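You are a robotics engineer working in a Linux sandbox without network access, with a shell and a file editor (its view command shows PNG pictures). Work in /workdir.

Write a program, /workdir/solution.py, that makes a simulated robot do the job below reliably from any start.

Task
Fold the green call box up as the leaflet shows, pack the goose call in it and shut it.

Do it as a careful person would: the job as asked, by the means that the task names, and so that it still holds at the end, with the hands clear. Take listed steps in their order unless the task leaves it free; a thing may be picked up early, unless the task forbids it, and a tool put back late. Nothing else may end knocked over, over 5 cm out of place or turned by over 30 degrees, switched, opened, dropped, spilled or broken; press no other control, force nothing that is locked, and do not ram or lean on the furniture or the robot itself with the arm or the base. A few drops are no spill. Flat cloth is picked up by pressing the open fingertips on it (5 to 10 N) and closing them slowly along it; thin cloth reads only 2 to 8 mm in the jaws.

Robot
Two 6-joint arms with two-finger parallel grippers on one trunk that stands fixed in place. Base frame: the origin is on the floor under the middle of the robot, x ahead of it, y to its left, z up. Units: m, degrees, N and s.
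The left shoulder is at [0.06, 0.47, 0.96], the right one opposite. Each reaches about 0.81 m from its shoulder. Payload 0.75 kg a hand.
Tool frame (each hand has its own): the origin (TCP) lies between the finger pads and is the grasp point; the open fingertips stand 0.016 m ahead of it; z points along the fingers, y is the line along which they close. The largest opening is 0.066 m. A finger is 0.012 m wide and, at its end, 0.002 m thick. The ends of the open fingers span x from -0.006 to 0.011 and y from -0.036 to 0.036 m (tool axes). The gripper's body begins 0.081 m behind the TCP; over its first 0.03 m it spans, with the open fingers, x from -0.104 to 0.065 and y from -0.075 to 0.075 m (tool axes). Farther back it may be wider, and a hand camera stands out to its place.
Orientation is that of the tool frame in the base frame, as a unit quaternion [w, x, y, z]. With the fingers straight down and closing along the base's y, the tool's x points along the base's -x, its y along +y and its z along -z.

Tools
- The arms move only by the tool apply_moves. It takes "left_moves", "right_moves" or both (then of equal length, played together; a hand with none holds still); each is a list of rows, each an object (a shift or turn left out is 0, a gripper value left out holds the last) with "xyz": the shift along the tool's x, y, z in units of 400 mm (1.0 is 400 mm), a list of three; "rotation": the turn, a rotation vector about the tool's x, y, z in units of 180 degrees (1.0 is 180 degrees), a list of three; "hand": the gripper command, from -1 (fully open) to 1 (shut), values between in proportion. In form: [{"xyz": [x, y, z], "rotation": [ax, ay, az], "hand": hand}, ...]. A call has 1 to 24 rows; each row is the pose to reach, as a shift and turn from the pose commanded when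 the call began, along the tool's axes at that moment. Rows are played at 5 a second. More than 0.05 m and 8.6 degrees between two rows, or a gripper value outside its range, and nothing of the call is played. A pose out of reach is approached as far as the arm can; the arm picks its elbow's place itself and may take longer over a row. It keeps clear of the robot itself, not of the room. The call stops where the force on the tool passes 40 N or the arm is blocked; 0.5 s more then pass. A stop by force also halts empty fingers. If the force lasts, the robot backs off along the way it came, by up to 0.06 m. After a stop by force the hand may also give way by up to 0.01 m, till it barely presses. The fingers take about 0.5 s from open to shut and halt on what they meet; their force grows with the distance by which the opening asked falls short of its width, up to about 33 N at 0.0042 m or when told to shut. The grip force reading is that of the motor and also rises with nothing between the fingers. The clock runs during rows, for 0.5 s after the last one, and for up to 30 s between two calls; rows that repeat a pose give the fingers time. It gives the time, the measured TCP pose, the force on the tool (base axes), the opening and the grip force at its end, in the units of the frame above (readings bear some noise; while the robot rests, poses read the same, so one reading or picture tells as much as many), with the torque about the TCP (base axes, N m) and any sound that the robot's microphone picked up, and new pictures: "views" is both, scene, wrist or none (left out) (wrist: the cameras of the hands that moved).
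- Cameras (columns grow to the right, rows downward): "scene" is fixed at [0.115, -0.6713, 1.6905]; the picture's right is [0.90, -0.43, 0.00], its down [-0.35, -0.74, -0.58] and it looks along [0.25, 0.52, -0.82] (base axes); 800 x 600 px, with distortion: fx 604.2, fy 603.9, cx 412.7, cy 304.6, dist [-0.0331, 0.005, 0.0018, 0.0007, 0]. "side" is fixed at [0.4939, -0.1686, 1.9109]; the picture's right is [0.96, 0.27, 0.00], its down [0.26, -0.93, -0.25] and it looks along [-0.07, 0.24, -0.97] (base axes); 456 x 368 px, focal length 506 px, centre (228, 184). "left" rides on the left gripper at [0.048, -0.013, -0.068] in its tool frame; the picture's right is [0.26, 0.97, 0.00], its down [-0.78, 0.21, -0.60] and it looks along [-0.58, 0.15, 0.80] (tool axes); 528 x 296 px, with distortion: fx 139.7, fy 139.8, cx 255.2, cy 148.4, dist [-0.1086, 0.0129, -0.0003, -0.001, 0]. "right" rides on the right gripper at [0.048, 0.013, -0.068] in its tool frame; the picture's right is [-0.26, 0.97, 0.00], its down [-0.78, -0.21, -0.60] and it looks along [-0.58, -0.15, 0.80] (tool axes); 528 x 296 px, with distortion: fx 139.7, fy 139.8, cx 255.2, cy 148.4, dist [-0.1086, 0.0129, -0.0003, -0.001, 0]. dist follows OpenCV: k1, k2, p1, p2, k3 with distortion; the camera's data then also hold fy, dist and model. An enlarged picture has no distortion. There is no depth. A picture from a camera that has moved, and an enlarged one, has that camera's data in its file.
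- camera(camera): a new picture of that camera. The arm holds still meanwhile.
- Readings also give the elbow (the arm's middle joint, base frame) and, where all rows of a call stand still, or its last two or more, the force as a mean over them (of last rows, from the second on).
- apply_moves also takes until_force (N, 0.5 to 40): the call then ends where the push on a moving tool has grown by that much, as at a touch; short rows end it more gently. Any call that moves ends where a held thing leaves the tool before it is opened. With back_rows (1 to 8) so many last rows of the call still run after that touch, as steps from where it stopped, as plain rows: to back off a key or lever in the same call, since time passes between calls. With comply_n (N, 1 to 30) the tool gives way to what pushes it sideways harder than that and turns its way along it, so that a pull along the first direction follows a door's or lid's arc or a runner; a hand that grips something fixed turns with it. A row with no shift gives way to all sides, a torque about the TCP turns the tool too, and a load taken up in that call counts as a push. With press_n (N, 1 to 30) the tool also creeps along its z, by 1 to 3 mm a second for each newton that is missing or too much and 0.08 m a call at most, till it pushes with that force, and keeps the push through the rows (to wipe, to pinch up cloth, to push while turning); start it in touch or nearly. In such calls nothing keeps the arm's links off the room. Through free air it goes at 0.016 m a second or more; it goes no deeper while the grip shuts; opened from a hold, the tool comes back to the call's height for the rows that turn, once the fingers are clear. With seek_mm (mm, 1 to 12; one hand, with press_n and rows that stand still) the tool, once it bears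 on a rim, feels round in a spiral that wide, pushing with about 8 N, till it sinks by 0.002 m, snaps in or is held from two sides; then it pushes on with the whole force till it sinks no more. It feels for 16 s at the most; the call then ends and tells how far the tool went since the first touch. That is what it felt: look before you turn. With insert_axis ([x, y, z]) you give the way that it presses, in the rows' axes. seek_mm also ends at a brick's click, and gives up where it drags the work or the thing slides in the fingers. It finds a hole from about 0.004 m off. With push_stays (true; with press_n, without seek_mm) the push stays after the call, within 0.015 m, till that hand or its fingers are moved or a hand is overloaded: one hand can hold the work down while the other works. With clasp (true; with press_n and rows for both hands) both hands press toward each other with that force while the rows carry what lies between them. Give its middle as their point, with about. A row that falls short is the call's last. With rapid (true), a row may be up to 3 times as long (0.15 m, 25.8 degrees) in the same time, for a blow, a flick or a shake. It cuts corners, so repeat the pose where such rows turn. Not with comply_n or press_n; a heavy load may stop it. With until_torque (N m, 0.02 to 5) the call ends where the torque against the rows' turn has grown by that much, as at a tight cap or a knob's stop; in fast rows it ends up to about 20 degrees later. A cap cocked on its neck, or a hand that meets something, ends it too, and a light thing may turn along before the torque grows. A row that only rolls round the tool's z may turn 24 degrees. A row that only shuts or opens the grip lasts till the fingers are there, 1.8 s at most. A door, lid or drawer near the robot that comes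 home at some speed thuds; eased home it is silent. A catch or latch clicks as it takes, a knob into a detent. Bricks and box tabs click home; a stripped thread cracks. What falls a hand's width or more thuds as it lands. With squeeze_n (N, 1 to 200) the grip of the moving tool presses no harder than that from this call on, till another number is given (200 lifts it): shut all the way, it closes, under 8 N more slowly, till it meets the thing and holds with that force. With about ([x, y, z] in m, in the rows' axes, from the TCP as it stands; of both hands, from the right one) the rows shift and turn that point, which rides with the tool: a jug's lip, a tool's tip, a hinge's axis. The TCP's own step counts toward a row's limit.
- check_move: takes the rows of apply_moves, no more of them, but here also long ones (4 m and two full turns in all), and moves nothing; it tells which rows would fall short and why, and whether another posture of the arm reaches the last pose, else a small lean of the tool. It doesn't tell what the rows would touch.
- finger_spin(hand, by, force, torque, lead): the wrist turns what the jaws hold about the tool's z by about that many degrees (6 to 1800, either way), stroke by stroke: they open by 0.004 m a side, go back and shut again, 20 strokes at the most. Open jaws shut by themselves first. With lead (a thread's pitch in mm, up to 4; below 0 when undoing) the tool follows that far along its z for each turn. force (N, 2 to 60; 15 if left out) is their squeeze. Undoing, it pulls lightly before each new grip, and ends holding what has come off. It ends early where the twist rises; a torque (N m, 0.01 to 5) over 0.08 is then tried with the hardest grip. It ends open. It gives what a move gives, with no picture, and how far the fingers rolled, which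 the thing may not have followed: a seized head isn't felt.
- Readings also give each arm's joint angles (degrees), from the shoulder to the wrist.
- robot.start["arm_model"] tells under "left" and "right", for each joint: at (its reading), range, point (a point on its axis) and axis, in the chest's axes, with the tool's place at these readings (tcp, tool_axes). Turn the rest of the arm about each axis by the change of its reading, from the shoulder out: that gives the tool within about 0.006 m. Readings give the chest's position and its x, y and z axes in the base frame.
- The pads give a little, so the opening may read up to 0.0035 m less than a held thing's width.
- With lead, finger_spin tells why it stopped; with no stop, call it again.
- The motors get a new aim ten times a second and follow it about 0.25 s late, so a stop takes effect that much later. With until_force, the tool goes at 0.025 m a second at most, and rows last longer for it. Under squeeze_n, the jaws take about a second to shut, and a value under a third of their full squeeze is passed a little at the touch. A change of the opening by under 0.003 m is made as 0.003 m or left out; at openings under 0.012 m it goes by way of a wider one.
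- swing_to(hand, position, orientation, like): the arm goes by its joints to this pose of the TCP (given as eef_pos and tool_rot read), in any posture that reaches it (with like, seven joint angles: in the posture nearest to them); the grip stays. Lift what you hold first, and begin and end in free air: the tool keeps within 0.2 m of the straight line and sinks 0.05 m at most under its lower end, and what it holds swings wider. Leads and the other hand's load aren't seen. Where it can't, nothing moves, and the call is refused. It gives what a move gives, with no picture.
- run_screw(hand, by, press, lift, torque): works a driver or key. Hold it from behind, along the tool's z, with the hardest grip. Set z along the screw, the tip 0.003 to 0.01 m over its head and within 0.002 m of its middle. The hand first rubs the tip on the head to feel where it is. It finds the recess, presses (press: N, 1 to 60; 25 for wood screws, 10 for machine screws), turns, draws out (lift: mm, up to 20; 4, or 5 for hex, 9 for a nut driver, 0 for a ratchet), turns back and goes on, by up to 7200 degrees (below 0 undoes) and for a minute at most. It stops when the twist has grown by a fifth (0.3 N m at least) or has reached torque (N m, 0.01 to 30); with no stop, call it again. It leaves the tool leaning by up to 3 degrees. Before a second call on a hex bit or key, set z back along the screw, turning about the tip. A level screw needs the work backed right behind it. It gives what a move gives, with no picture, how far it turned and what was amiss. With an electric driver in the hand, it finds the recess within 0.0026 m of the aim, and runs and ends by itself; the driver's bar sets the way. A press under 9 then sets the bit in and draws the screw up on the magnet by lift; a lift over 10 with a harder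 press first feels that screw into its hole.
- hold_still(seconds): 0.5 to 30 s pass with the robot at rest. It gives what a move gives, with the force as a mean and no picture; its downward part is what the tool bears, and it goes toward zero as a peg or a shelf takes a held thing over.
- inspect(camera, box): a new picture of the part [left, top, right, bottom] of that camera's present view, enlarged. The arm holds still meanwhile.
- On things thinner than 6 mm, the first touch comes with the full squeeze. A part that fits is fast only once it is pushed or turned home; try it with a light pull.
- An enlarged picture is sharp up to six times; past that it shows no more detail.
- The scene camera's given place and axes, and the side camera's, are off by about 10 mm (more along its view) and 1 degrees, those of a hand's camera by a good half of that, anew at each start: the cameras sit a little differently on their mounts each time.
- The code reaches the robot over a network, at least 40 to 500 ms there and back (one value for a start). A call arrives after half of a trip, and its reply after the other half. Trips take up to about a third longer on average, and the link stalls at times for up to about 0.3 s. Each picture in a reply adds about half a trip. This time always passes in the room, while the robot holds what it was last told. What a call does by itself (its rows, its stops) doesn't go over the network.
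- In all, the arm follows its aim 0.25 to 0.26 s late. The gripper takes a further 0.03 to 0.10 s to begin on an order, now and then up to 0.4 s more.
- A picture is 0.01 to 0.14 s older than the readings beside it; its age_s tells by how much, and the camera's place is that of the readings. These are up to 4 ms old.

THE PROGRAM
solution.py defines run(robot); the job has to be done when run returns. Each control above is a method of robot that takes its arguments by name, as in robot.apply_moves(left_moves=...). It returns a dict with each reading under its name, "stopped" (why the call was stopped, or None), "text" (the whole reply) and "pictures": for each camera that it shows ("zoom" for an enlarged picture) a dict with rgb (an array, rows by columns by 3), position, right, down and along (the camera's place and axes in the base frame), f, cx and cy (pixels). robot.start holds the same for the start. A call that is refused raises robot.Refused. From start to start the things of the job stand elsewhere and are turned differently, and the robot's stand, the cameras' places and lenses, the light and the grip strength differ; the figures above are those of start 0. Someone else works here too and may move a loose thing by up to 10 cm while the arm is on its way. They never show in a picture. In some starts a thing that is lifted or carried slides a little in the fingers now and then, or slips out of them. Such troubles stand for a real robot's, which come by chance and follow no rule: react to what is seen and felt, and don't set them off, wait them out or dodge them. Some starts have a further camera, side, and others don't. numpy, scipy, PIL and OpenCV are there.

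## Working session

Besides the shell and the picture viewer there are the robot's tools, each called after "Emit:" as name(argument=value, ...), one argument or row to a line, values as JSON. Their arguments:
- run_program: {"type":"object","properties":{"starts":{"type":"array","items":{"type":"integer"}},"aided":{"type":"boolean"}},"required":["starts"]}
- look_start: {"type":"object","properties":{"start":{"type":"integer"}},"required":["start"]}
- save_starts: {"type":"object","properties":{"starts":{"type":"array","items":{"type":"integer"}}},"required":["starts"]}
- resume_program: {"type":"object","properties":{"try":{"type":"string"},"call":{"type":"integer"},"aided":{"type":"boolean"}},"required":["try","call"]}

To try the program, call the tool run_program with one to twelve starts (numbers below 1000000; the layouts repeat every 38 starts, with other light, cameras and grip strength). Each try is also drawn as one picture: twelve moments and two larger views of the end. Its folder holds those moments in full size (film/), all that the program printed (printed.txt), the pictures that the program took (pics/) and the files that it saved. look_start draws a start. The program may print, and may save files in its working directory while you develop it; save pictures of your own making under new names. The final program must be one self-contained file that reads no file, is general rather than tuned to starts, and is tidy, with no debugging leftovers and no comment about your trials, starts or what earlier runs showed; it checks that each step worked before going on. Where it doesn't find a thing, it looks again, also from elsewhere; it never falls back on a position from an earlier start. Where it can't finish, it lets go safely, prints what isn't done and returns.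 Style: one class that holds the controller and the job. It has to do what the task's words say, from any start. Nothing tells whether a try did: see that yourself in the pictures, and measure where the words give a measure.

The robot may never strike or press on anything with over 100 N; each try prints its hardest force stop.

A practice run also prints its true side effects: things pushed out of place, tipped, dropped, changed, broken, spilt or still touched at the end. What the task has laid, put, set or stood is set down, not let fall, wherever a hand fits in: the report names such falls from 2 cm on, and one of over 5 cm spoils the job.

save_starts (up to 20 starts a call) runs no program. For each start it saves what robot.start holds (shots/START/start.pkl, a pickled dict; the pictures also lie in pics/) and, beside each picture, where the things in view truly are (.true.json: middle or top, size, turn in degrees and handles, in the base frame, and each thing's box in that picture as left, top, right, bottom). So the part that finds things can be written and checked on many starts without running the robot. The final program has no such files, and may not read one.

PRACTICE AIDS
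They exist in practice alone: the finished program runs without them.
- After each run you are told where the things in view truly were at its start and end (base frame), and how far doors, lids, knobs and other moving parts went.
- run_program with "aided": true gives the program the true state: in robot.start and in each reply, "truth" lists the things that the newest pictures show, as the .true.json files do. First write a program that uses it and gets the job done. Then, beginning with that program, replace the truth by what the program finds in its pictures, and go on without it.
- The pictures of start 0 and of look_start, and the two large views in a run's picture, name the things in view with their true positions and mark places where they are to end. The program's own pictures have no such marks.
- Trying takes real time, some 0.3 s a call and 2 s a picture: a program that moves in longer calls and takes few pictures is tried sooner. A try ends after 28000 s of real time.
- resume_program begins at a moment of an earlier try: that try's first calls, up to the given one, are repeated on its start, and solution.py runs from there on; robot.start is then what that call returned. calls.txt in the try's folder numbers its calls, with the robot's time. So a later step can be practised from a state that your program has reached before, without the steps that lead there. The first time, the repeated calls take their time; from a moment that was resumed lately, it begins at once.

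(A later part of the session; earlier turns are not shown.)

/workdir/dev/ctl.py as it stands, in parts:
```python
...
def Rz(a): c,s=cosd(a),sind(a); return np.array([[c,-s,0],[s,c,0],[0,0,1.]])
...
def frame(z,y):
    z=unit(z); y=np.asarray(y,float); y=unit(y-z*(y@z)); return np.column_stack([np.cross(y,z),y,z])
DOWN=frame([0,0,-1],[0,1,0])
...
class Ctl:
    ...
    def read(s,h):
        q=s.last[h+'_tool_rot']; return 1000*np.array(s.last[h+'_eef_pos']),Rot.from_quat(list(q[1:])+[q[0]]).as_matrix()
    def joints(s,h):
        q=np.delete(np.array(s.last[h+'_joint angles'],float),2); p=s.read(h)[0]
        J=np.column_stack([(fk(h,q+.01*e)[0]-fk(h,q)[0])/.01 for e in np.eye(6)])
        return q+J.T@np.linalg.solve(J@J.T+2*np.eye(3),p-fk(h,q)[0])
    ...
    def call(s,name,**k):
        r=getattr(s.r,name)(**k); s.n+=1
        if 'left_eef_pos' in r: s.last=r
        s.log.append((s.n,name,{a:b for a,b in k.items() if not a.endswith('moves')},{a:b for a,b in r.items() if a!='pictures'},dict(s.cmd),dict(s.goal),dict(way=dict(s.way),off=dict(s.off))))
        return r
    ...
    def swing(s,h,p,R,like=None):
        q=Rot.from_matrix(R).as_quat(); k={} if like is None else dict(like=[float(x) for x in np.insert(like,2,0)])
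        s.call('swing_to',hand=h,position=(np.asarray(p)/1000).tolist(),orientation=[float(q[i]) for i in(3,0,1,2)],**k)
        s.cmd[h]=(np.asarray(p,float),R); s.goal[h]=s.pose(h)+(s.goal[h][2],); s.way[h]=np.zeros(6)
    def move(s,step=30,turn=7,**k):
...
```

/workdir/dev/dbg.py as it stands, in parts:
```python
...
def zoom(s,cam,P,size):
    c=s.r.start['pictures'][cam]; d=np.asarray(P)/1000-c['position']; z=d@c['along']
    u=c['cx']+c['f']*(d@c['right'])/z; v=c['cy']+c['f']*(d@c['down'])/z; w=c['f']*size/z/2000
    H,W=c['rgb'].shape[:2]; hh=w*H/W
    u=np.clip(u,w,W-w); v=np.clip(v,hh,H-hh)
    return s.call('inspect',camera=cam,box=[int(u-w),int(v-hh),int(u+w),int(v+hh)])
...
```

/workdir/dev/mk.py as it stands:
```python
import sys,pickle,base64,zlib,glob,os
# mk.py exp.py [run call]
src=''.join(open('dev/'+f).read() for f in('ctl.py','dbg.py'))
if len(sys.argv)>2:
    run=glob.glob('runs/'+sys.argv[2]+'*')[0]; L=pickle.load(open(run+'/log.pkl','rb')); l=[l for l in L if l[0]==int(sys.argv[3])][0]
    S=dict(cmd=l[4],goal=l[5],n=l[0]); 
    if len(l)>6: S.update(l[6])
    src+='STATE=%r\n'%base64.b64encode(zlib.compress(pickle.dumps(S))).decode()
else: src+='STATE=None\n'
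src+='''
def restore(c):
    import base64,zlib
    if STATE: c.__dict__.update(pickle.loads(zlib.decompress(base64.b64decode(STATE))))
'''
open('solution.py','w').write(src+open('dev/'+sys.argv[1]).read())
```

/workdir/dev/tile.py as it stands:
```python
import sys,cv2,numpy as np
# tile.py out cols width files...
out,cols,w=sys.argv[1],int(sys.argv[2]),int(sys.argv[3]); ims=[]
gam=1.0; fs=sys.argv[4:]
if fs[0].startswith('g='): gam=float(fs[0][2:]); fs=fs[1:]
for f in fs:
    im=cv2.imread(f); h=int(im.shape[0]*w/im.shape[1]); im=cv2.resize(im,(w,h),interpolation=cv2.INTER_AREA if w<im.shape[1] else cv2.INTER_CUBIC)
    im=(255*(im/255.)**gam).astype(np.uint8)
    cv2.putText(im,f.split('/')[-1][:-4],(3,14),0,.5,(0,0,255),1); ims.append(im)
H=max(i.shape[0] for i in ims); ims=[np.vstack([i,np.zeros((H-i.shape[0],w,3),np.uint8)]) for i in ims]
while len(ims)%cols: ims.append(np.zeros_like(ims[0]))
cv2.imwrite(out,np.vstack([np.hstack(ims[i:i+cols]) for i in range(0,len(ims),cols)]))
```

View /workdir/out/a.png

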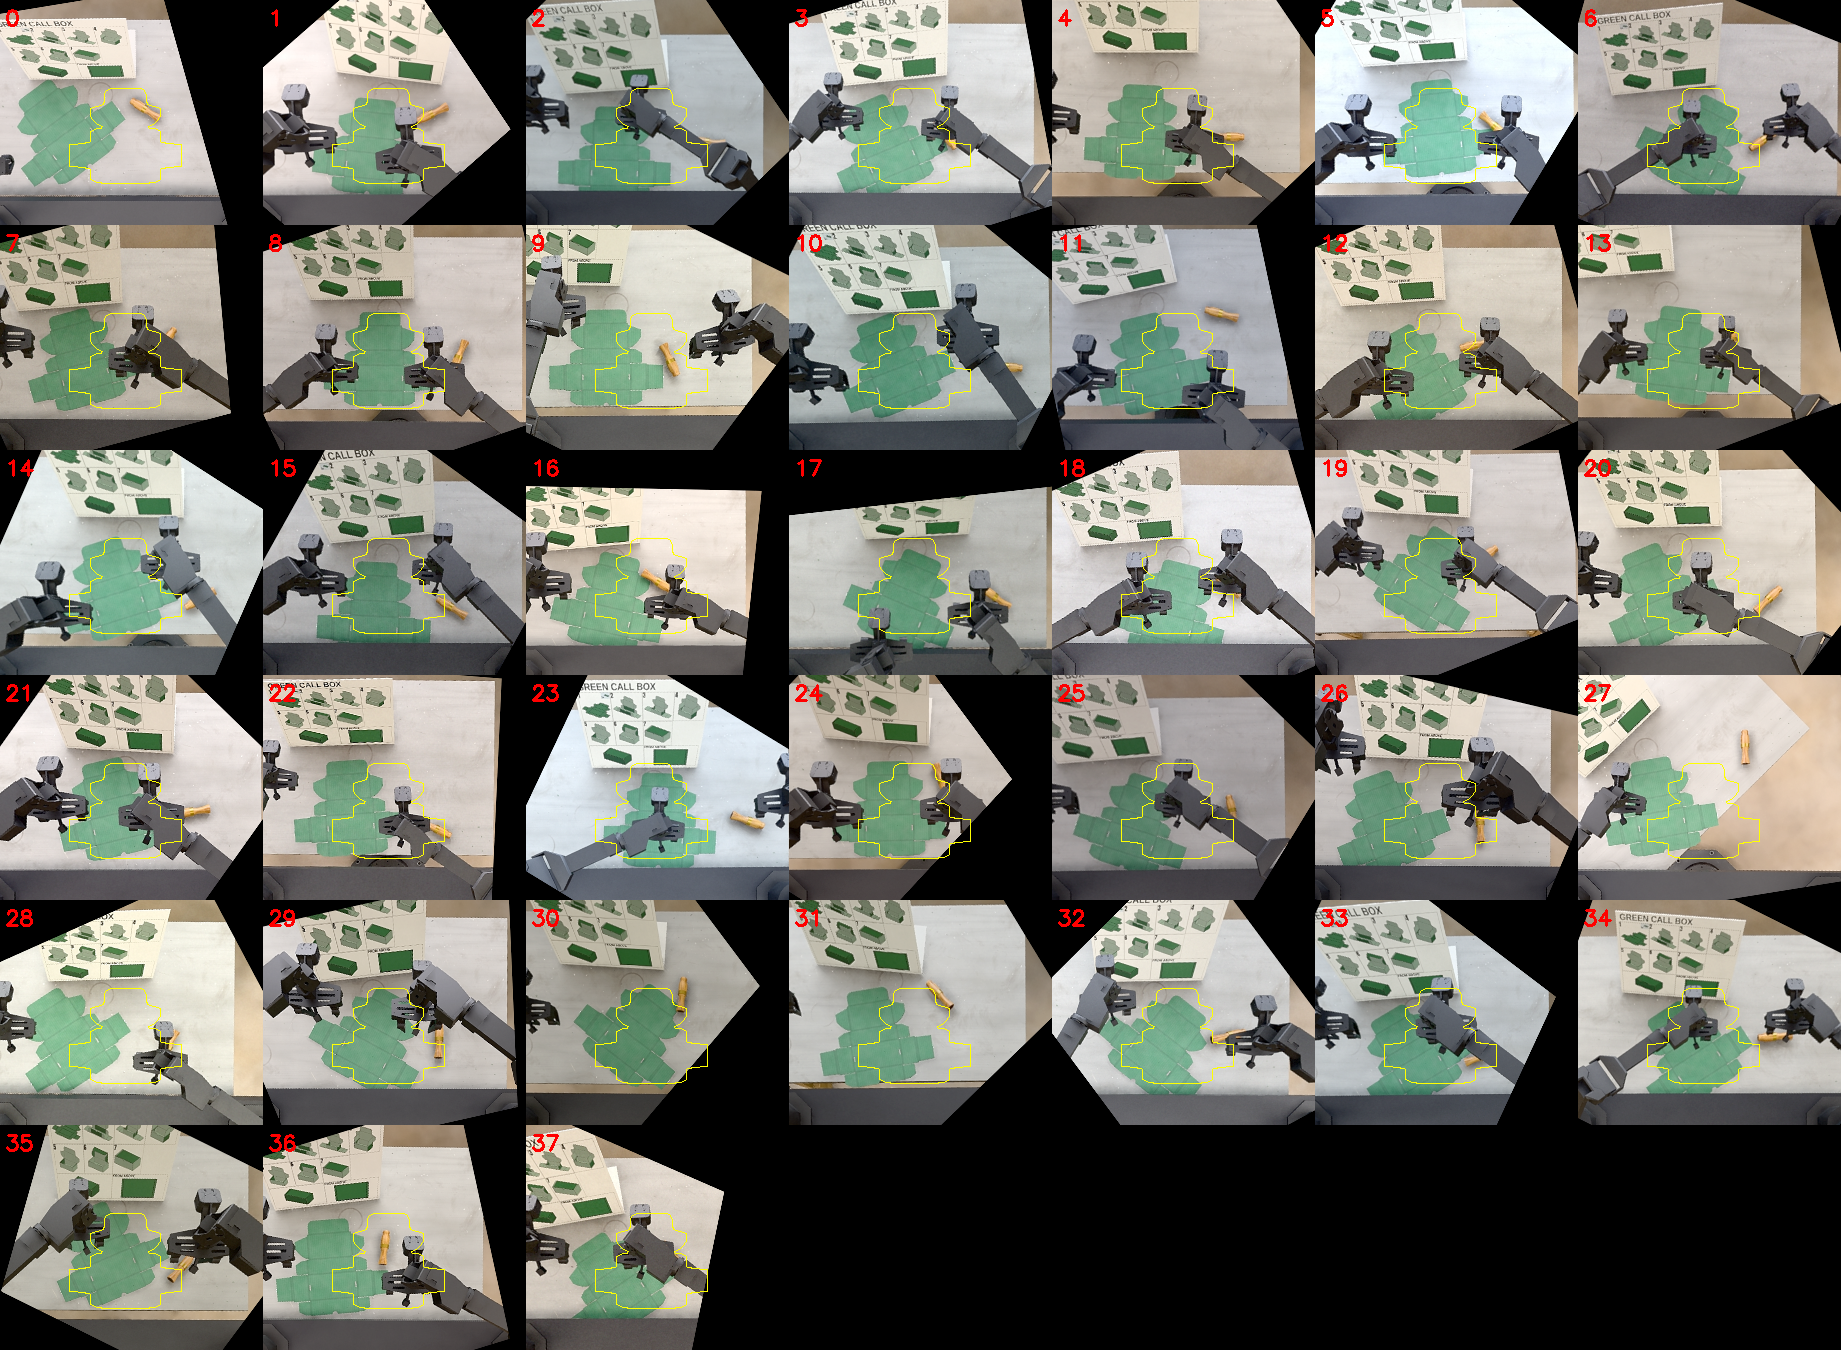

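```bash
cd /workdir && python -c "
import pickle
s=pickle.load(open('shots/8/start.pkl','rb'))
for h in('left','right'):
  m=s['arm_model'][h]
  print(h,[ (j['range']) for j in m['joints']] if 'joints' in m else m)
"; ls runs/00[5-9]*/pics runs/01*/pics | grep png | tr '\n' ' '; python - <<'E'
import json,glob
import numpy as np
for s in range(38):
    c=json.load(open(f'/workdir/shots/{s}/pics/000_scene.json')); d=json.load(open(f'/workdir/shots/{s}/pics/000_side.json'))
    print(s,np.round(c['position'],2),round(c['f']),np.round(d['position'],2),end=' | ')
E
```

```text
left {'at': [52.05, 16.93, 0.0, 76.14, 0.02, 87.9, 51.75], 'range': [[-175.0, 175.0], [-104.0, 70.0], [0.0, 0.0], [2.0, 178.0], [-175.0, 175.0], [-105.0, 126.0], [-175.0, 175.0]], 'point': [[0.06, 0.47, -0.048], [0.06, 0.47, 0.0], [0.06, 0.47, 0.0], [0.1488, 0.3562, 0.2696], [0.2716, 0.1987, 0.2589], [0.333, 0.12, 0.2535], [0.3319, 0.1214, 0.1488]], 'axis': [[0.0, 0.0, -1.0], [0.7885, 0.615, 0.0], [0.0, 0.0, 0.0], [0.7885, 0.615, 0.0], [-0.6142, 0.7874, 0.0537], [0.7885, 0.6151, -0.0003], [0.0107, -0.0132, 0.9999]], 'slides': [False, False, False, False, False, False, False], 'tcp': [0.331, 0.1226, 0.0538], 'tool_axes': [[-0.9999, 0.0043, 0.0099], [0.0044, 0.9999, 0.0132], [-0.0099, 0.0132, -0.9999]]}
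right {'at': [50.64, 9.08, 0.0, 82.44, 0.03, 89.36, 50.32], 'range': [[-175.0, 175.0], [-104.0, 70.0], [0.0, 0.0], [2.0, 178.0], [-175.0, 175.0], [-105.0, 126.0], [-175.0, 175.0]], 'point': [[0.06, -0.47, -0.0481], [0.06, -0.47, 0.0], [0.06, -0.47, 0.0], [0.1273, -0.3879, 0.2868], [0.2541, -0.2334, 0.2815], [0.3175, -0.1561, 0.2789], [0.3165, -0.1573, 0.1741]], 'axis': [[0.0, 0.0, 1.0], [-0.7731, 0.6342, 0.0], [0.0, 0.0, 0.0], [-0.7731, 0.6342, 0.0], [0.634, 0.7729, -0.0265], [-0.7731, 0.6342, 0.0005], [-0.0101, -0.0116, -0.9999]], 'slides': [False, False, False, False, False, False, False], 'tcp': [0.3156, -0.1584, 0.0792], 'tool_axes': [[-0.9999, -0.0046, 0.0094], [-0.0047, 0.9999, -0.0116], [-0.0093, -0.0116, -0.9999]]}
000_left.png 000_right.png 000_scene.png 000_side.png 019_left.png 020_zoom.png 027_zoom.png 032_zoom.png 037_zoom.png 041_zoom.png 046_zoom.png 000_left.png 000_right.png 000_scene.png 000_side.png 089_left.png 091_left.png 092_left.png 094_left.png 095_left.png 097_left.png 099_left.png 100_left.png 102_left.png 103_left.png 104_left.png 106_left.png 107_left.png 108_left.png 110_left.png 111_left.png 112_left.png 114_left.png 115_left.png 116_left.png 118_left.png 119_left.png 202_right.png 203_right.png 206_right.png 207_right.png 208_right.png 210_right.png 211_right.png 212_right.png 213_right.png 215_right.png 216_right.png 217_right.png 218_right.png 219_right.png 221_right.png 222_right.png 223_right.png 224_right.png 225_right.png 227_right.png 228_right.png 229_right.png 231_scene.png 232_side.png 233_zoom.png 234_zoom.png 235_zoom.png 236_zoom.png 237_zoom.png 238_zoom.png 000_left.png 000_right.png 000_scene.png 000_side.png 025_zoom.png 031_zoom.png 035_left.png 041_left.png 047_left.png 053_left.png 059_zoom.png 064_zoom.png 068_left.png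 074_zoom.png 078_zoom.png 054_left.png 060_zoom.png 065_zoom.png 070_zoom.png 077_left.png 083_zoom.png 088_zoom.png 094_left.png 101_zoom.png 121_left.png 133_left.png 138_left.png 151_left.png 164_left.png 0 [ 0.12 -0.67  1.69] 604 [ 0.49 -0.17  1.91] | 1 [0.27 0.57 1.5 ] 607 [ 0.22 -0.08  1.7 ] | 2 [0.04 0.71 1.34] 687 [-0.03 -0.26  2.  ] | 3 [0.19 0.66 1.4 ] 798 [ 0.06 -0.04  2.01] | 4 [0.22 0.74 1.37] 654 [ 0.24 -0.07  1.73] | 5 [-0.15 -0.75  2.21] 798 [ 0.29 -0.18  1.73] | 6 [0.15 0.65 1.42] 798 [0.05 0.13 2.07] | 7 [0.05 1.06 1.52] 798 [0.12 0.01 1.7 ] | 8 [0.22 0.59 1.48] 644 [ 0.24 -0.11  1.76] | 9 [0.31 0.94 1.38] 688 [0.11 0.34 1.74] | 10 [0.19 0.66 1.35] 701 [ 0.16 -0.34  1.71] | 11 [-0.03  0.33  1.6 ] 635 [ 0.44 -0.1   1.75] | 12 [0.21 0.72 1.43] 750 [ 0.2  -0.05  1.75] | 13 [0.08 0.83 1.39] 798 [ 0.17 -0.    2.12] | 14 [0.18 0.58 1.42] 682 [ 0.26 -0.28  1.69] | 15 [ 0.88 -0.18  1.43] 598 [ 0.19 -0.18  1.69] | 16 [0.17 0.79 1.4 ] 732 [0.17 0.16 1.71] | 17 [ 0.11 -0.7   1.36] 798 [ 0.47 -0.06  1.72] | 18 [0.18 0.68 1.47] 798 [ 0.17 -0.04  1.76] | 19 [0.35 0.65 1.44] 656 [ 0.   -0.15  1.98] | 20 [0.25 0.77 1.36] 695 [ 0.18 -0.11  1.74] | 21 [0.24 0.61 1.37] 687 [ 0.23 -0.19  1.69] | 22 [-0.    0.39  1.6 ] 688 [ 0.35 -0.04  2.11] | 23 [ 0.77 -1.06  1.5 ] 798 [0.16 0.01 1.75] | 24 [0.25 0.74 1.39] 685 [ 0.21 -0.11  1.7 ] | 25 [-0.48 -0.87  1.96] 798 [ 0.15 -0.17  1.74] | 26 [0.9  0.33 1.46] 645 [0.07 0.12 1.68] | 27 [ 0.87 -0.59  1.69] 798 [ 0.31 -0.01  1.97] | 28 [ 0.04 -0.32  1.56] 678 [0.44 0.11 1.75] | 29 [-0.18  0.46  1.34] 798 [ 0.08 -0.06  1.67] | 30 [0.08 1.17 2.03] 798 [ 0.1  -0.27  1.89] | 31 [0.34 0.74 1.41] 639 [-0.07 -0.35  2.17] | 32 [ 0.9  -0.27  1.42] 670 [0.24 0.22 1.71] | 33 [ 0.87 -0.14  1.47] 680 [ 0.15 -0.25  1.66] | 34 [0.26 0.66 1.42] 779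 [0.02 0.16 2.07] | 35 [0.18 0.65 1.32] 690 [0.11 0.1  1.65] | 36 [0.03 0.8  1.33] 675 [0.25 0.15 1.69] | 37 [0.98 0.13 1.4 ] 716 [ 0.21 -0.15  1.69] | 
```

```bash
cd /workdir && python dev/tile.py out/t.png 3 620 g=0.55 runs/006_start8/pics/23[3-8]_zoom.png
```

```text
(no output)
```

View /workdir/out/t.png

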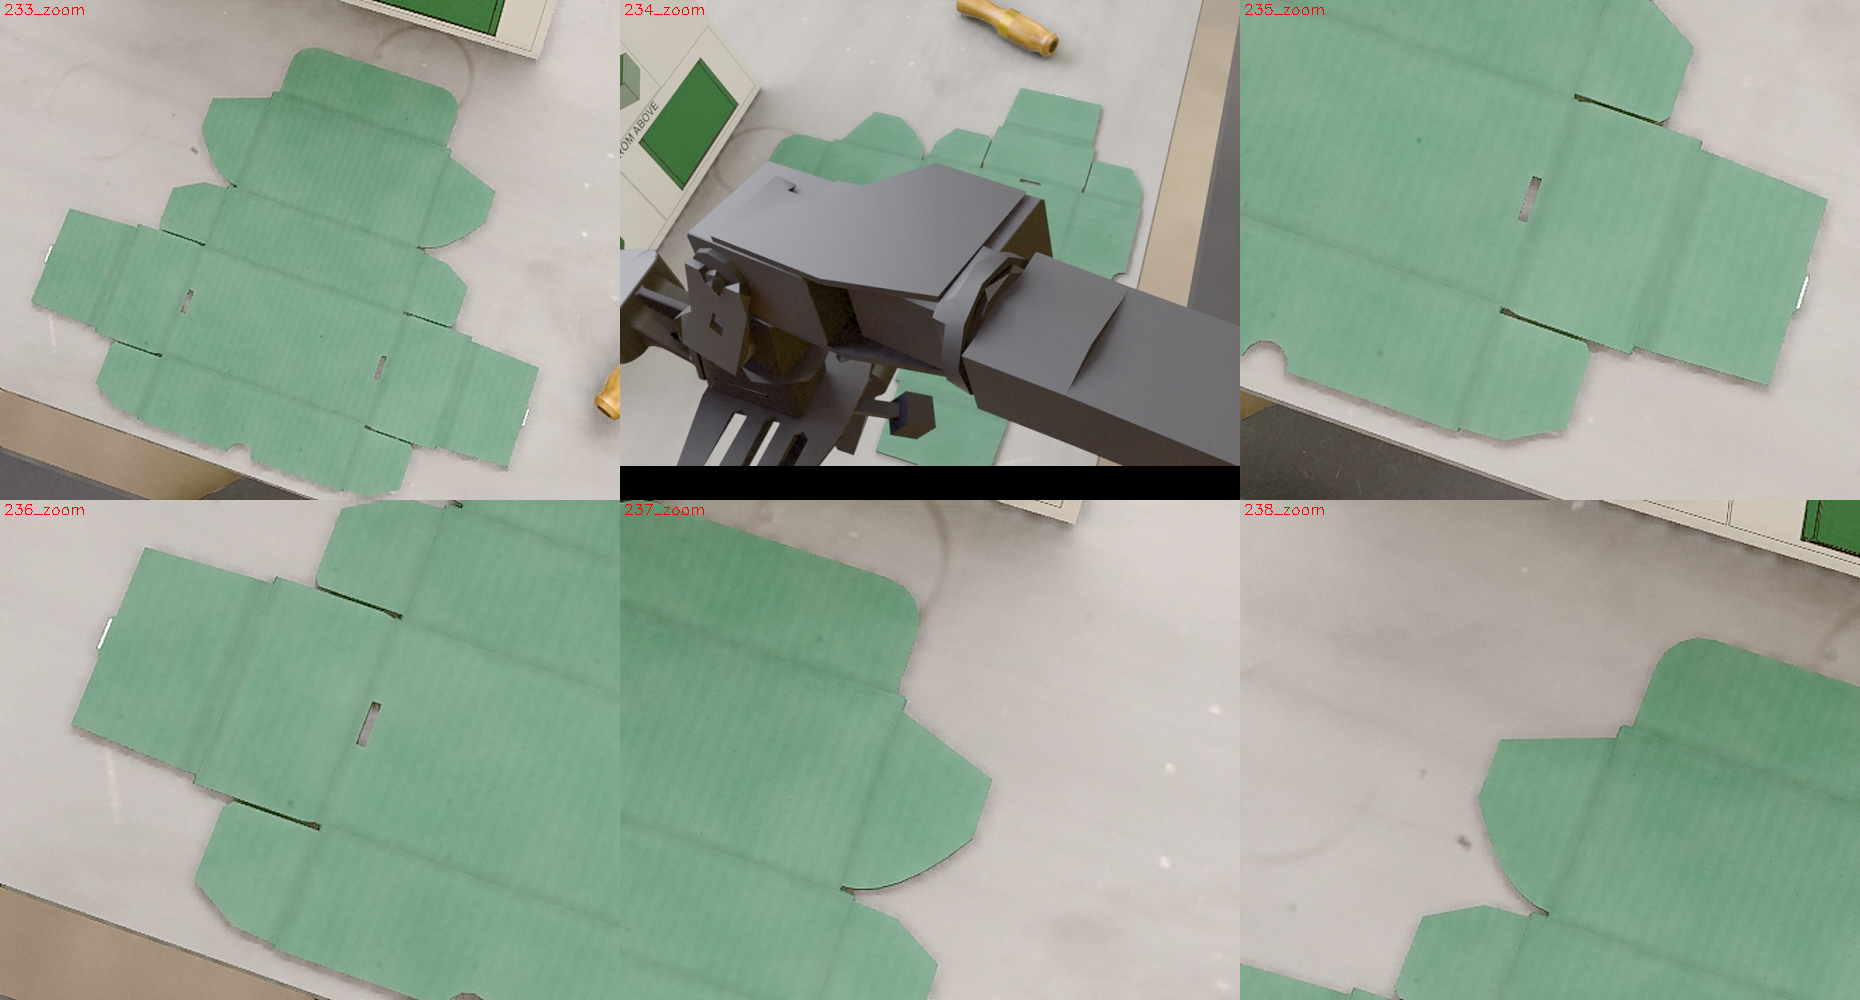

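```bash
cd /workdir && cat > dev/e8.py <<'E'
def run(robot):
    c=Ctl(robot)
    c.swing('left',[250,400,1050],DOWN)
    P=np.array([330,0,1000.]); R=frame([0,1,0],[-1,0,0])
    c.swing('right',P,R)
    out=[]
    for RR,g in((R,66),(R,0),(R@Rz(90),0)):
        c.move(right=[(P,RR,g),(P,RR,g),(P,RR,g)])
        r=zoom(c,'side',P+[0,-110,0],380); out.append((r['pictures']['zoom'],c.read('right'),c.joints('right')))
    pickle.dump(out,open('sil.pkl','wb'))
    c.call('hold_still',seconds=20)
E
python dev/mk.py e8.py
```

```text
(no output)
```

Emit:
run_program(
  starts=[8,4,5,12,14,18],
)

```text
start 8: the program ran to its end; ended at 34 s after 9 calls; force stops 0; side effects: none; picture: runs/012_start8/film.png
truly, at the start (base frame, m): green call box middle [0.348, 0.035, 0.741], turned -90.0 degrees; goose call middle [0.434, -0.28, 0.756], turned -23.0 degrees; green call box inside top [0.352, 0.035, 0.743], turned -90.0 degrees; green call box left outer wall middle [0.348, 0.164, 0.741], turned to -0.0 degrees (shut 90.0, open 0.0); green call box left front ear middle [0.267, 0.153, 0.741], turned to -0.0 degrees (shut 90.0, open 0.0); green call box left wall top middle [0.348, 0.198, 0.741], turned to -0.0 degrees (shut 90.0, open 0.0); green call box left back ear middle [0.428, 0.152, 0.741], turned to 0.0 degrees (shut 90.0, open 0.0); green call box front wall middle [0.266, 0.035, 0.741], turned to 0.0 degrees (shut 90.0, open 0.0); green call box left inner wall middle [0.348, 0.231, 0.741], turned to -0.0 degrees (shut 90.0, open 0.0); green call box right inner wall middle [0.347, -0.161, 0.741], turned to -0.0 degrees (shut 90.0, open 0.0); green call box right wall top middle [0.347, -0.128, 0.741], turned to -0.0 degrees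 (shut 90.0, open 0.0); green call box back wall middle [0.43, 0.035, 0.741], turned to -0.0 degrees (shut 90.0, open 0.0); green call box right outer wall middle [0.347, -0.094, 0.741], turned to -0.0 degrees (shut 90.0, open 0.0); green call box right front ear middle [0.267, -0.082, 0.741], turned to -0.0 degrees (shut 90.0, open 0.0); green call box left lid wing middle [0.51, 0.144, 0.741], turned to 0.0 degrees (shut 90.0, open 0.0); green call box right back ear middle [0.428, -0.083, 0.741], turned to 0.0 degrees (shut 90.0, open 0.0)
truly, at the end (base frame, m): green call box middle [0.348, 0.035, 0.741], turned -90.0 degrees; goose call middle [0.434, -0.28, 0.756], turned -23.0 degrees; green call box inside top [0.352, 0.035, 0.743], turned -90.0 degrees; green call box front wall middle [0.266, 0.035, 0.741], turned to 0.0 degrees (shut 90.0, open 0.0); green call box right outer wall middle [0.347, -0.094, 0.741], turned to -0.0 degrees (shut 90.0, open 0.0); green call box right front ear middle [0.267, -0.082, 0.741], turned to -0.0 degrees (shut 90.0, open 0.0); green call box back wall middle [0.43, 0.035, 0.741], turned to -0.0 degrees (shut 90.0, open 0.0); green call box right wall top middle [0.347, -0.128, 0.741], turned to -0.0 degrees (shut 90.0, open 0.0); green call box right back ear middle [0.428, -0.083, 0.741], turned to 0.0 degrees (shut 90.0, open 0.0); green call box left front ear middle [0.267, 0.153, 0.741], turned to -0.0 degrees (shut 90.0, open 0.0); green call box left outer wall middle [0.348, 0.164, 0.741], turned to -0.0 degrees (shut 90.0, open 0.0); green call box right inner wall middle [0.347, -0.161, 0.741], turned to -0.0 degrees (shut 90.0, open 0.0); green call box left back ear middle [0.428, 0.152, 0.741], turned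 to 0.0 degrees (shut 90.0, open 0.0); green call box lid middle [0.51, 0.035, 0.741], turned to -0.0 degrees (shut 90.0, open 0.0); green call box left wall top middle [0.348, 0.198, 0.741], turned to -0.0 degrees (shut 90.0, open 0.0); green call box right lid wing middle [0.51, -0.075, 0.741], turned to 0.0 degrees (shut 90.0, open 0.0)
truly, parts that move: green call box left outer wall turns from 90 (shut) to 0 (open) degrees: -0 at the start, -0 to -0 on the way, -0 at the end; green call box left front ear turns from 90 (shut) to 0 (open) degrees: -0 at the start, -0 to -0 on the way, -0 at the end; green call box left wall top turns from 90 (shut) to 0 (open) degrees: -0 at the start, -0 to -0 on the way, -0 at the end; green call box left back ear turns from 90 (shut) to 0 (open) degrees: 0 at the start, 0 to 0 on the way, 0 at the end; green call box front wall turns from 90 (shut) to 0 (open) degrees: 0 at the start, 0 to 0 on the way, 0 at the end; green call box left inner wall turns from 90 (shut) to 0 (open) degrees: -0 at the start, -0 to -0 on the way, -0 at the end; green call box right inner wall turns from 90 (shut) to 0 (open) degrees: -0 at the start, -0 to -0 on the way, -0 at the end; green call box right wall top turns from 90 (shut) to 0 (open) degrees: -0 at the start, -0 to -0 on the way, -0 at the end

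start 4: the program ran to its end; ended at 32 s after 9 calls; force stops 0; side effects: none; picture: runs/012_start4/film.png
truly, at the start (base frame, m): green call box middle [0.356, 0.152, 0.741], turned -93.0 degrees; goose call middle [0.412, -0.194, 0.756], turned 89.0 degrees; green call box inside top [0.36, 0.152, 0.743], turned -93.0 degrees; green call box right inner wall middle [0.348, -0.044, 0.741], turned to -0.0 degrees (shut 90.0, open 0.0); green call box right wall top middle [0.349, -0.011, 0.741], turned to -0.0 degrees (shut 90.0, open 0.0); green call box right outer wall middle [0.351, 0.023, 0.741], turned to -0.0 degrees (shut 90.0, open 0.0); green call box right front ear middle [0.271, 0.038, 0.741], turned to -0.0 degrees (shut 90.0, open 0.0); green call box left wall top middle [0.363, 0.315, 0.741], turned to -0.0 degrees (shut 90.0, open 0.0); green call box left outer wall middle [0.362, 0.281, 0.741], turned to -0.0 degrees (shut 90.0, open 0.0); green call box right back ear middle [0.432, 0.031, 0.741], turned to 0.0 degrees (shut 90.0, open 0.0); green call box left inner wall middle [0.365, 0.348, 0.741], turned to -0.0 degrees (shut 90.0, open 0.0); green call box left back ear middle [0.442, 0.266, 0.741], turned to 0.0 degrees (shut 90.0, open 0.0); green call box left front ear middle [0.281, 0.273, 0.741], turned to -0.0 degrees (shut 90.0, open 0.0); green call box left lid wing middle [0.523, 0.254, 0.741], turned to 0.0 degrees (shut 90.0, open 0.0); green call box right lid wing middle [0.514, 0.036, 0.741], turned to 0.0 degrees (shut 90.0, open 0.0); green call box back wall middle [0.438, 0.148, 0.741], turned to -0.0 degrees (shut 90.0, open 0.0)
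truly, at the end (base frame, m): green call box middle [0.356, 0.152, 0.741], turned -93.0 degrees; goose call middle [0.412, -0.194, 0.756], turned 89.0 degrees; green call box inside top [0.36, 0.152, 0.743], turned -93.0 degrees; green call box right outer wall middle [0.351, 0.023, 0.741], turned to -0.0 degrees (shut 90.0, open 0.0); green call box right wall top middle [0.349, -0.011, 0.741], turned to -0.0 degrees (shut 90.0, open 0.0); green call box right front ear middle [0.271, 0.038, 0.741], turned to -0.0 degrees (shut 90.0, open 0.0); green call box right inner wall middle [0.348, -0.044, 0.741], turned to -0.0 degrees (shut 90.0, open 0.0); green call box right back ear middle [0.432, 0.031, 0.741], turned to 0.0 degrees (shut 90.0, open 0.0); green call box front wall middle [0.275, 0.155, 0.741], turned to -0.0 degrees (shut 90.0, open 0.0); green call box back wall middle [0.438, 0.148, 0.741], turned to -0.0 degrees (shut 90.0, open 0.0); green call box right lid wing middle [0.514, 0.036, 0.741], turned to 0.0 degrees (shut 90.0, open 0.0); green call box left inner wall middle [0.365, 0.348, 0.741], turned to -0.0 degrees (shut 90.0, open 0.0); green call box left front ear middle [0.281, 0.273, 0.741], turned to -0.0 degrees (shut 90.0, open 0.0); green call box left wall top middle [0.363, 0.315, 0.741], turned to -0.0 degrees (shut 90.0, open 0.0); green call box left outer wall middle [0.362, 0.281, 0.741], turned to -0.0 degrees (shut 90.0, open 0.0); green call box lid middle [0.519, 0.145, 0.741], turned to -0.0 degrees (shut 90.0, open 0.0)
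truly, parts that move: green call box right inner wall turns from 90 (shut) to 0 (open) degrees: -0 at the start, -0 to -0 on the way, -0 at the end; green call box right wall top turns from 90 (shut) to 0 (open) degrees: -0 at the start, -0 to -0 on the way, -0 at the end; green call box right outer wall turns from 90 (shut) to 0 (open) degrees: -0 at the start, -0 to -0 on the way, -0 at the end; green call box right front ear turns from 90 (shut) to 0 (open) degrees: -0 at the start, -0 to -0 on the way, -0 at the end; green call box left wall top turns from 90 (shut) to 0 (open) degrees: -0 at the start, -0 to -0 on the way, -0 at the end; green call box left outer wall turns from 90 (shut) to 0 (open) degrees: -0 at the start, -0 to -0 on the way, -0 at the end; green call box right back ear turns from 90 (shut) to 0 (open) degrees: 0 at the start, 0 to 0 on the way, 0 at the end; green call box left inner wall turns from 90 (shut) to 0 (open) degrees: -0 at the start, -0 to -0 on the way, -0 at the end

start 5: the program ran to its end; ended at 35 s after 9 calls; force stops 0; side effects: none; picture: runs/012_start5/film.png
truly, at the start (base frame, m): green call box middle [0.363, 0.003, 0.741], turned -84.0 degrees; goose call middle [0.444, -0.218, 0.756], turned 47.0 degrees; green call box inside top [0.367, 0.003, 0.743], turned -84.0 degrees; green call box right inner wall middle [0.384, -0.192, 0.741], turned to -0.0 degrees (shut 90.0, open 0.0); green call box right wall top middle [0.381, -0.159, 0.741], turned to -0.0 degrees (shut 90.0, open 0.0); green call box left outer wall middle [0.349, 0.131, 0.742], turned to 0.0 degrees (shut 90.0, open 0.0); green call box left wall top middle [0.345, 0.164, 0.742], turned to -0.0 degrees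 (shut 90.0, open 0.0); green call box left front ear middle [0.27, 0.111, 0.741], turned to -0.0 degrees (shut 90.0, open 0.0); green call box right outer wall middle [0.377, -0.126, 0.741], turned to -0.0 degrees (shut 90.0, open 0.0); green call box right front ear middle [0.296, -0.123, 0.741], turned to -0.0 degrees (shut 90.0, open 0.0); green call box left inner wall middle [0.341, 0.197, 0.742], turned to -0.0 degrees (shut 90.0, open 0.0); green call box left back ear middle [0.43, 0.128, 0.741], turned to 0.0 degrees (shut 90.0, open 0.0); green call box front wall middle [0.282, -0.006, 0.741], turned to 0.0 degrees (shut 90.0, open 0.0); green call box back wall middle [0.445, 0.012, 0.741], turned to -0.0 degrees (shut 90.0, open 0.0); green call box right back ear middle [0.456, -0.105, 0.741], turned to 0.0 degrees (shut 90.0, open 0.0); green call box left lid wing middle [0.512, 0.129, 0.741], turned to 0.0 degrees (shut 90.0, open 0.0)
truly, at the end (base frame, m): green call box middle [0.363, 0.003, 0.741], turned -84.0 degrees; goose call middle [0.444, -0.218, 0.756], turned 47.0 degrees; green call box inside top [0.367, 0.003, 0.743], turned -84.0 degrees; green call box front wall middle [0.282, -0.006, 0.741], turned to 0.0 degrees (shut 90.0, open 0.0); green call box left front ear middle [0.27, 0.111, 0.741], turned to -0.0 degrees (shut 90.0, open 0.0); green call box back wall middle [0.445, 0.012, 0.741], turned to -0.0 degrees (shut 90.0, open 0.0); green call box right front ear middle [0.296, -0.123, 0.741], turned to -0.0 degrees (shut 90.0, open 0.0); green call box left outer wall middle [0.349, 0.131, 0.742], turned to 0.0 degrees (shut 90.0, open 0.0); green call box right outer wall middle [0.377, -0.126, 0.741], turned to -0.0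 degrees (shut 90.0, open 0.0); green call box left wall top middle [0.345, 0.164, 0.742], turned to -0.0 degrees (shut 90.0, open 0.0); green call box left back ear middle [0.43, 0.128, 0.741], turned to 0.0 degrees (shut 90.0, open 0.0); green call box right back ear middle [0.456, -0.105, 0.741], turned to 0.0 degrees (shut 90.0, open 0.0); green call box right wall top middle [0.381, -0.159, 0.741], turned to -0.0 degrees (shut 90.0, open 0.0); green call box left inner wall middle [0.341, 0.197, 0.742], turned to -0.0 degrees (shut 90.0, open 0.0); green call box lid middle [0.524, 0.02, 0.741], turned to -0.0 degrees (shut 90.0, open 0.0); green call box right inner wall middle [0.384, -0.192, 0.741], turned to -0.0 degrees (shut 90.0, open 0.0)
truly, parts that move: green call box right inner wall turns from 90 (shut) to 0 (open) degrees: -0 at the start, -0 to -0 on the way, -0 at the end; green call box right wall top turns from 90 (shut) to 0 (open) degrees: -0 at the start, -0 to -0 on the way, -0 at the end; green call box left outer wall turns from 90 (shut) to 0 (open) degrees: 0 at the start, 0 to 0 on the way, 0 at the end; green call box left wall top turns from 90 (shut) to 0 (open) degrees: -0 at the start, -0 to -0 on the way, -0 at the end; green call box left front ear turns from 90 (shut) to 0 (open) degrees: -0 at the start, -0 to -0 on the way, -0 at the end; green call box right outer wall turns from 90 (shut) to 0 (open) degrees: -0 at the start, -0 to -0 on the way, -0 at the end; green call box right front ear turns from 90 (shut) to 0 (open) degrees: -0 at the start, -0 to -0 on the way, -0 at the end; green call box left inner wall turns from 90 (shut) to 0 (open) degrees: -0 at the start, -0 to -0 on the way, -0 at the end

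start 12: the program ran to its end; ended at 32 s after 9 calls; force stops 0; side effects: none; picture: runs/012_start12/film.png
truly, at the start (base frame, m): green call box middle [0.292, 0.061, 0.741], turned -62.0 degrees; goose call middle [0.472, -0.143, 0.756], turned -78.0 degrees; green call box inside top [0.296, 0.063, 0.743], turned -62.0 degrees; green call box right inner wall middle [0.385, -0.111, 0.741], turned to -0.0 degrees (shut 90.0, open 0.0); green call box right front ear middle [0.277, -0.08, 0.741], turned to -0.0 degrees (shut 90.0, open 0.0); green call box right wall top middle [0.37, -0.082, 0.741], turned to -0.0 degrees (shut 90.0, open 0.0); green call box right outer wall middle [0.354, -0.052, 0.741], turned to -0.0 degrees (shut 90.0, open 0.0); green call box right back ear middle [0.419, -0.004, 0.741], turned to 0.0 degrees (shut 90.0, open 0.0); green call box front wall middle [0.22, 0.022, 0.741], turned to 0.0 degrees (shut 90.0, open 0.0); green call box left outer wall middle [0.231, 0.175, 0.741], turned to -0.0 degrees (shut 90.0, open 0.0); green call box left back ear middle [0.307, 0.203, 0.741], turned to 0.0 degrees (shut 90.0, open 0.0); green call box back wall middle [0.365, 0.1, 0.741], turned to -0.0 degrees (shut 90.0, open 0.0); green call box left wall top middle [0.215, 0.205, 0.741], turned to -0.0 degrees (shut 90.0, open 0.0); green call box left front ear middle [0.165, 0.126, 0.741], turned to -0.0 degrees (shut 90.0, open 0.0); green call box left inner wall middle [0.199, 0.234, 0.741], turned to -0.0 degrees (shut 90.0, open 0.0); green call box right lid wing middle [0.487, 0.043, 0.741], turned to 0.0 degrees (shut 90.0, open 0.0)
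truly, at the end (base frame, m): green call box middle [0.292, 0.061, 0.741], turned -62.0 degrees; goose call middle [0.472, -0.143, 0.756], turned -78.0 degrees; green call box inside top [0.296, 0.063, 0.743], turned -62.0 degrees; green call box right outer wall middle [0.354, -0.052, 0.741], turned to -0.0 degrees (shut 90.0, open 0.0); green call box right back ear middle [0.419, -0.004, 0.741], turned to 0.0 degrees (shut 90.0, open 0.0); green call box right wall top middle [0.37, -0.082, 0.741], turned to -0.0 degrees (shut 90.0, open 0.0); green call box right inner wall middle [0.385, -0.111, 0.741], turned to -0.0 degrees (shut 90.0, open 0.0); green call box right front ear middle [0.277, -0.08, 0.741], turned to -0.0 degrees (shut 90.0, open 0.0); green call box back wall middle [0.365, 0.1, 0.741], turned to -0.0 degrees (shut 90.0, open 0.0); green call box front wall middle [0.22, 0.022, 0.741], turned to 0.0 degrees (shut 90.0, open 0.0); green call box right lid wing middle [0.487, 0.043, 0.741], turned to 0.0 degrees (shut 90.0, open 0.0); green call box lid middle [0.435, 0.139, 0.741], turned to -0.0 degrees (shut 90.0, open 0.0); green call box left back ear middle [0.307, 0.203, 0.741], turned to 0.0 degrees (shut 90.0, open 0.0); green call box left outer wall middle [0.231, 0.175, 0.741], turned to -0.0 degrees (shut 90.0, open 0.0); green call box left inner wall middle [0.199, 0.234, 0.741], turned to -0.0 degrees (shut 90.0, open 0.0); green call box left front ear middle [0.165, 0.126, 0.741], turned to -0.0 degrees (shut 90.0, open 0.0)
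truly, parts that move: green call box right inner wall turns from 90 (shut) to 0 (open) degrees: -0 at the start, -0 to -0 on the way, -0 at the end; green call box right front ear turns from 90 (shut) to 0 (open) degrees: -0 at the start, -0 to -0 on the way, -0 at the end; green call box right wall top turns from 90 (shut) to 0 (open) degrees: -0 at the start, -0 to -0 on the way, -0 at the end; green call box right outer wall turns from 90 (shut) to 0 (open) degrees: -0 at the start, -0 to -0 on the way, -0 at the end; green call box right back ear turns from 90 (shut) to 0 (open) degrees: 0 at the start, 0 to 0 on the way, 0 at the end; green call box front wall turns from 90 (shut) to 0 (open) degrees: 0 at the start, 0 to 0 on the way, 0 at the end; green call box left outer wall turns from 90 (shut) to 0 (open) degrees: -0 at the start, -0 to -0 on the way, -0 at the end; green call box left back ear turns from 90 (shut) to 0 (open) degrees: 0 at the start, 0 to 0 on the way, 0 at the end

start 14: the program ran to its end; ended at 35 s after 9 calls; force stops 0; side effects: none; picture: runs/012_start14/film.png
truly, at the start (base frame, m): green call box middle [0.331, 0.033, 0.741], turned -73.0 degrees; goose call middle [0.357, -0.281, 0.756], turned -60.0 degrees; green call box inside top [0.335, 0.034, 0.743], turned -73.0 degrees; green call box right inner wall middle [0.39, -0.154, 0.741], turned to -0.0 degrees (shut 90.0, open 0.0); green call box right wall top middle [0.38, -0.122, 0.741], turned to -0.0 degrees (shut 90.0, open 0.0); green call box right outer wall middle [0.37, -0.09, 0.741], turned to -0.0 degrees (shut 90.0, open 0.0); green call box right back ear middle [0.443, -0.055, 0.741], turned to 0.0 degrees (shut 90.0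, open 0.0); green call box right front ear middle [0.289, -0.103, 0.741], turned to -0.0 degrees (shut 90.0, open 0.0); green call box front wall middle [0.253, 0.009, 0.741], turned to 0.0 degrees (shut 90.0, open 0.0); green call box left front ear middle [0.219, 0.121, 0.741], turned to -0.0 degrees (shut 90.0, open 0.0); green call box left outer wall middle [0.292, 0.156, 0.741], turned to -0.0 degrees (shut 90.0, open 0.0); green call box right lid wing middle [0.519, -0.022, 0.741], turned to 0.0 degrees (shut 90.0, open 0.0); green call box back wall middle [0.409, 0.058, 0.741], turned to -0.0 degrees (shut 90.0, open 0.0); green call box left wall top middle [0.282, 0.189, 0.741], turned to -0.0 degrees (shut 90.0, open 0.0); green call box left back ear middle [0.373, 0.169, 0.741], turned to 0.0 degrees (shut 90.0, open 0.0); green call box left inner wall middle [0.272, 0.22, 0.741], turned to -0.0 degrees (shut 90.0, open 0.0)
truly, at the end (base frame, m): green call box middle [0.331, 0.033, 0.741], turned -73.0 degrees; goose call middle [0.357, -0.281, 0.756], turned -60.0 degrees; green call box inside top [0.335, 0.034, 0.743], turned -73.0 degrees; green call box right outer wall middle [0.37, -0.09, 0.741], turned to -0.0 degrees (shut 90.0, open 0.0); green call box back wall middle [0.409, 0.058, 0.741], turned to -0.0 degrees (shut 90.0, open 0.0); green call box front wall middle [0.253, 0.009, 0.741], turned to 0.0 degrees (shut 90.0, open 0.0); green call box right back ear middle [0.443, -0.055, 0.741], turned to 0.0 degrees (shut 90.0, open 0.0); green call box right front ear middle [0.289, -0.103, 0.741], turned to -0.0 degrees (shut 90.0, open 0.0); green call box right wall top middle [0.38, -0.122, 0.741], turned to -0.0 degrees (shut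 90.0, open 0.0); green call box right inner wall middle [0.39, -0.154, 0.741], turned to -0.0 degrees (shut 90.0, open 0.0); green call box lid middle [0.486, 0.082, 0.741], turned to -0.0 degrees (shut 90.0, open 0.0); green call box right lid wing middle [0.519, -0.022, 0.741], turned to 0.0 degrees (shut 90.0, open 0.0); green call box left outer wall middle [0.292, 0.156, 0.741], turned to -0.0 degrees (shut 90.0, open 0.0); green call box left back ear middle [0.373, 0.169, 0.741], turned to 0.0 degrees (shut 90.0, open 0.0); green call box left front ear middle [0.219, 0.121, 0.741], turned to -0.0 degrees (shut 90.0, open 0.0); green call box left wall top middle [0.282, 0.189, 0.741], turned to -0.0 degrees (shut 90.0, open 0.0)
truly, parts that move: green call box right inner wall turns from 90 (shut) to 0 (open) degrees: -0 at the start, -0 to -0 on the way, -0 at the end; green call box right wall top turns from 90 (shut) to 0 (open) degrees: -0 at the start, -0 to -0 on the way, -0 at the end; green call box right outer wall turns from 90 (shut) to 0 (open) degrees: -0 at the start, -0 to -0 on the way, -0 at the end; green call box right back ear turns from 90 (shut) to 0 (open) degrees: 0 at the start, 0 to 0 on the way, 0 at the end; green call box right front ear turns from 90 (shut) to 0 (open) degrees: -0 at the start, -0 to -0 on the way, -0 at the end; green call box front wall turns from 90 (shut) to 0 (open) degrees: 0 at the start, 0 to 0 on the way, 0 at the end; green call box left front ear turns from 90 (shut) to 0 (open) degrees: -0 at the start, -0 to -0 on the way, -0 at the end; green call box left outer wall turns from 90 (shut) to 0 (open) degrees: -0 at the start, -0 to -0 on the way, -0 at the end

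start 18: the program ran to its end; ended at 32 s after 9 calls; force stops 0; side effects: none; picture: runs/012_start18/film.png
truly, at the start (base frame, m): green call box middle [0.241, 0.04, 0.741], turned -104.0 degrees; goose call middle [0.41, -0.198, 0.756], turned -129.0 degrees; green call box inside top [0.245, 0.039, 0.743], turned -104.0 degrees; green call box back wall middle [0.321, 0.02, 0.741], turned to -0.0 degrees (shut 90.0, open 0.0); green call box right back ear middle [0.291, -0.093, 0.741], turned to 0.0 degrees (shut 90.0, open 0.0); green call box right lid wing middle [0.373, -0.105, 0.741], turned to 0.0 degrees (shut 90.0, open 0.0); green call box left outer wall middle [0.272, 0.165, 0.741], turned to -0.0 degrees (shut 90.0, open 0.0); green call box left back ear middle [0.347, 0.135, 0.741], turned to 0.0 degrees (shut 90.0, open 0.0); green call box front wall middle [0.162, 0.059, 0.741], turned to 0.0 degrees (shut 90.0, open 0.0); green call box left wall top middle [0.28, 0.198, 0.741], turned to -0.0 degrees (shut 90.0, open 0.0); green call box left front ear middle [0.191, 0.173, 0.741], turned to -0.0 degrees (shut 90.0, open 0.0); green call box right wall top middle [0.202, -0.118, 0.741], turned to -0.0 degrees (shut 90.0, open 0.0); green call box right outer wall middle [0.21, -0.086, 0.741], turned to -0.0 degrees (shut 90.0, open 0.0); green call box right inner wall middle [0.195, -0.15, 0.741], turned to -0.0 degrees (shut 90.0, open 0.0); green call box lid middle [0.399, 0.001, 0.741], turned to -0.0 degrees (shut 90.0, open 0.0); green call box left lid wing middle [0.425, 0.107, 0.741], turned to 0.0 degrees (shut 90.0, open 0.0)
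truly, at the end (base frame, m): green call box middle [0.241, 0.04, 0.741], turned -104.0 degrees; goose call middle [0.41, -0.198, 0.756], turned -129.0 degrees; green call box inside top [0.245, 0.039, 0.743], turned -104.0 degrees; green call box back wall middle [0.321, 0.02, 0.741], turned to -0.0 degrees (shut 90.0, open 0.0); green call box lid middle [0.399, 0.001, 0.741], turned to -0.0 degrees (shut 90.0, open 0.0); green call box right back ear middle [0.291, -0.093, 0.741], turned to 0.0 degrees (shut 90.0, open 0.0); green call box right lid wing middle [0.373, -0.105, 0.741], turned to 0.0 degrees (shut 90.0, open 0.0); green call box left back ear middle [0.347, 0.135, 0.741], turned to 0.0 degrees (shut 90.0, open 0.0); green call box left lid wing middle [0.425, 0.107, 0.741], turned to 0.0 degrees (shut 90.0, open 0.0); green call box tuck flap middle [0.473, -0.017, 0.741], turned to -0.0 degrees (shut 90.0, open 0.0); green call box right outer wall middle [0.21, -0.086, 0.741], turned to -0.0 degrees (shut 90.0, open 0.0); green call box left outer wall middle [0.272, 0.165, 0.741], turned to -0.0 degrees (shut 90.0, open 0.0); green call box right wall top middle [0.202, -0.118, 0.741], turned to -0.0 degrees (shut 90.0, open 0.0); green call box front wall middle [0.162, 0.059, 0.741], turned to 0.0 degrees (shut 90.0, open 0.0); green call box left wall top middle [0.28, 0.198, 0.741], turned to -0.0 degrees (shut 90.0, open 0.0); green call box right inner wall middle [0.195, -0.15, 0.741], turned to -0.0 degrees (shut 90.0, open 0.0)
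truly, parts that move: green call box back wall turns from 90 (shut) to 0 (open) degrees: -0 at the start, -0 to -0 on the way, -0 at the end; green call box right back ear turns from 90 (shut) to 0 (open) degrees: 0 at the start, 0 to 0 on the way, 0 at the end; green call box right lid wing turns from 90 (shut) to 0 (open) degrees: 0 at the start, 0 to 0 on the way, 0 at the end; green call box left outer wall turns from 90 (shut) to 0 (open) degrees: -0 at the start, -0 to -0 on the way, -0 at the end; green call box left back ear turns from 90 (shut) to 0 (open) degrees: 0 at the start, 0 to 0 on the way, 0 at the end; green call box front wall turns from 90 (shut) to 0 (open) degrees: 0 at the start, 0 to 0 on the way, 0 at the end; green call box left wall top turns from 90 (shut) to 0 (open) degrees: -0 at the start, -0 to -0 on the way, -0 at the end; green call box left front ear turns from 90 (shut) to 0 (open) degrees: -0 at the start, -0 to -0 on the way, -0 at the end
```

```bash
cd /workdir; ls -l --time-style=full-iso runs/01[2-9]*/out.txt runs/01[2-9]*/film.png
```

```text
-rw-r--r-- 1 agent agent 1107682 1970-01-01 00:00:00.000000000 +0000 runs/012_start12/film.png
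-rw-r--r-- 1 agent agent       0 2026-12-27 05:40:50.594255364 +0000 runs/012_start12/out.txt
-rw-r--r-- 1 agent agent 1089419 1970-01-01 00:00:00.000000000 +0000 runs/012_start14/film.png
-rw-r--r-- 1 agent agent       0 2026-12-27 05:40:10.874253465 +0000 runs/012_start14/out.txt
-rw-r--r-- 1 agent agent 1110369 1970-01-01 00:00:00.000000000 +0000 runs/012_start18/film.png
-rw-r--r-- 1 agent agent       0 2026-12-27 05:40:09.698253408 +0000 runs/012_start18/out.txt
-rw-r--r-- 1 agent agent 1061525 1970-01-01 00:00:00.000000000 +0000 runs/012_start4/film.png
-rw-r--r-- 1 agent agent       0 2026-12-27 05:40:10.014253424 +0000 runs/012_start4/out.txt
-rw-r--r-- 1 agent agent 1066845 1970-01-01 00:00:00.000000000 +0000 runs/012_start5/film.png
-rw-r--r-- 1 agent agent       0 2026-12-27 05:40:49.698255321 +0000 runs/012_start5/out.txt
-rw-r--r-- 1 agent agent 1111994 1970-01-01 00:00:00.000000000 +0000 runs/012_start8/film.png
-rw-r--r-- 1 agent agent       0 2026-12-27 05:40:10.182253432 +0000 runs/012_start8/out.txt
```

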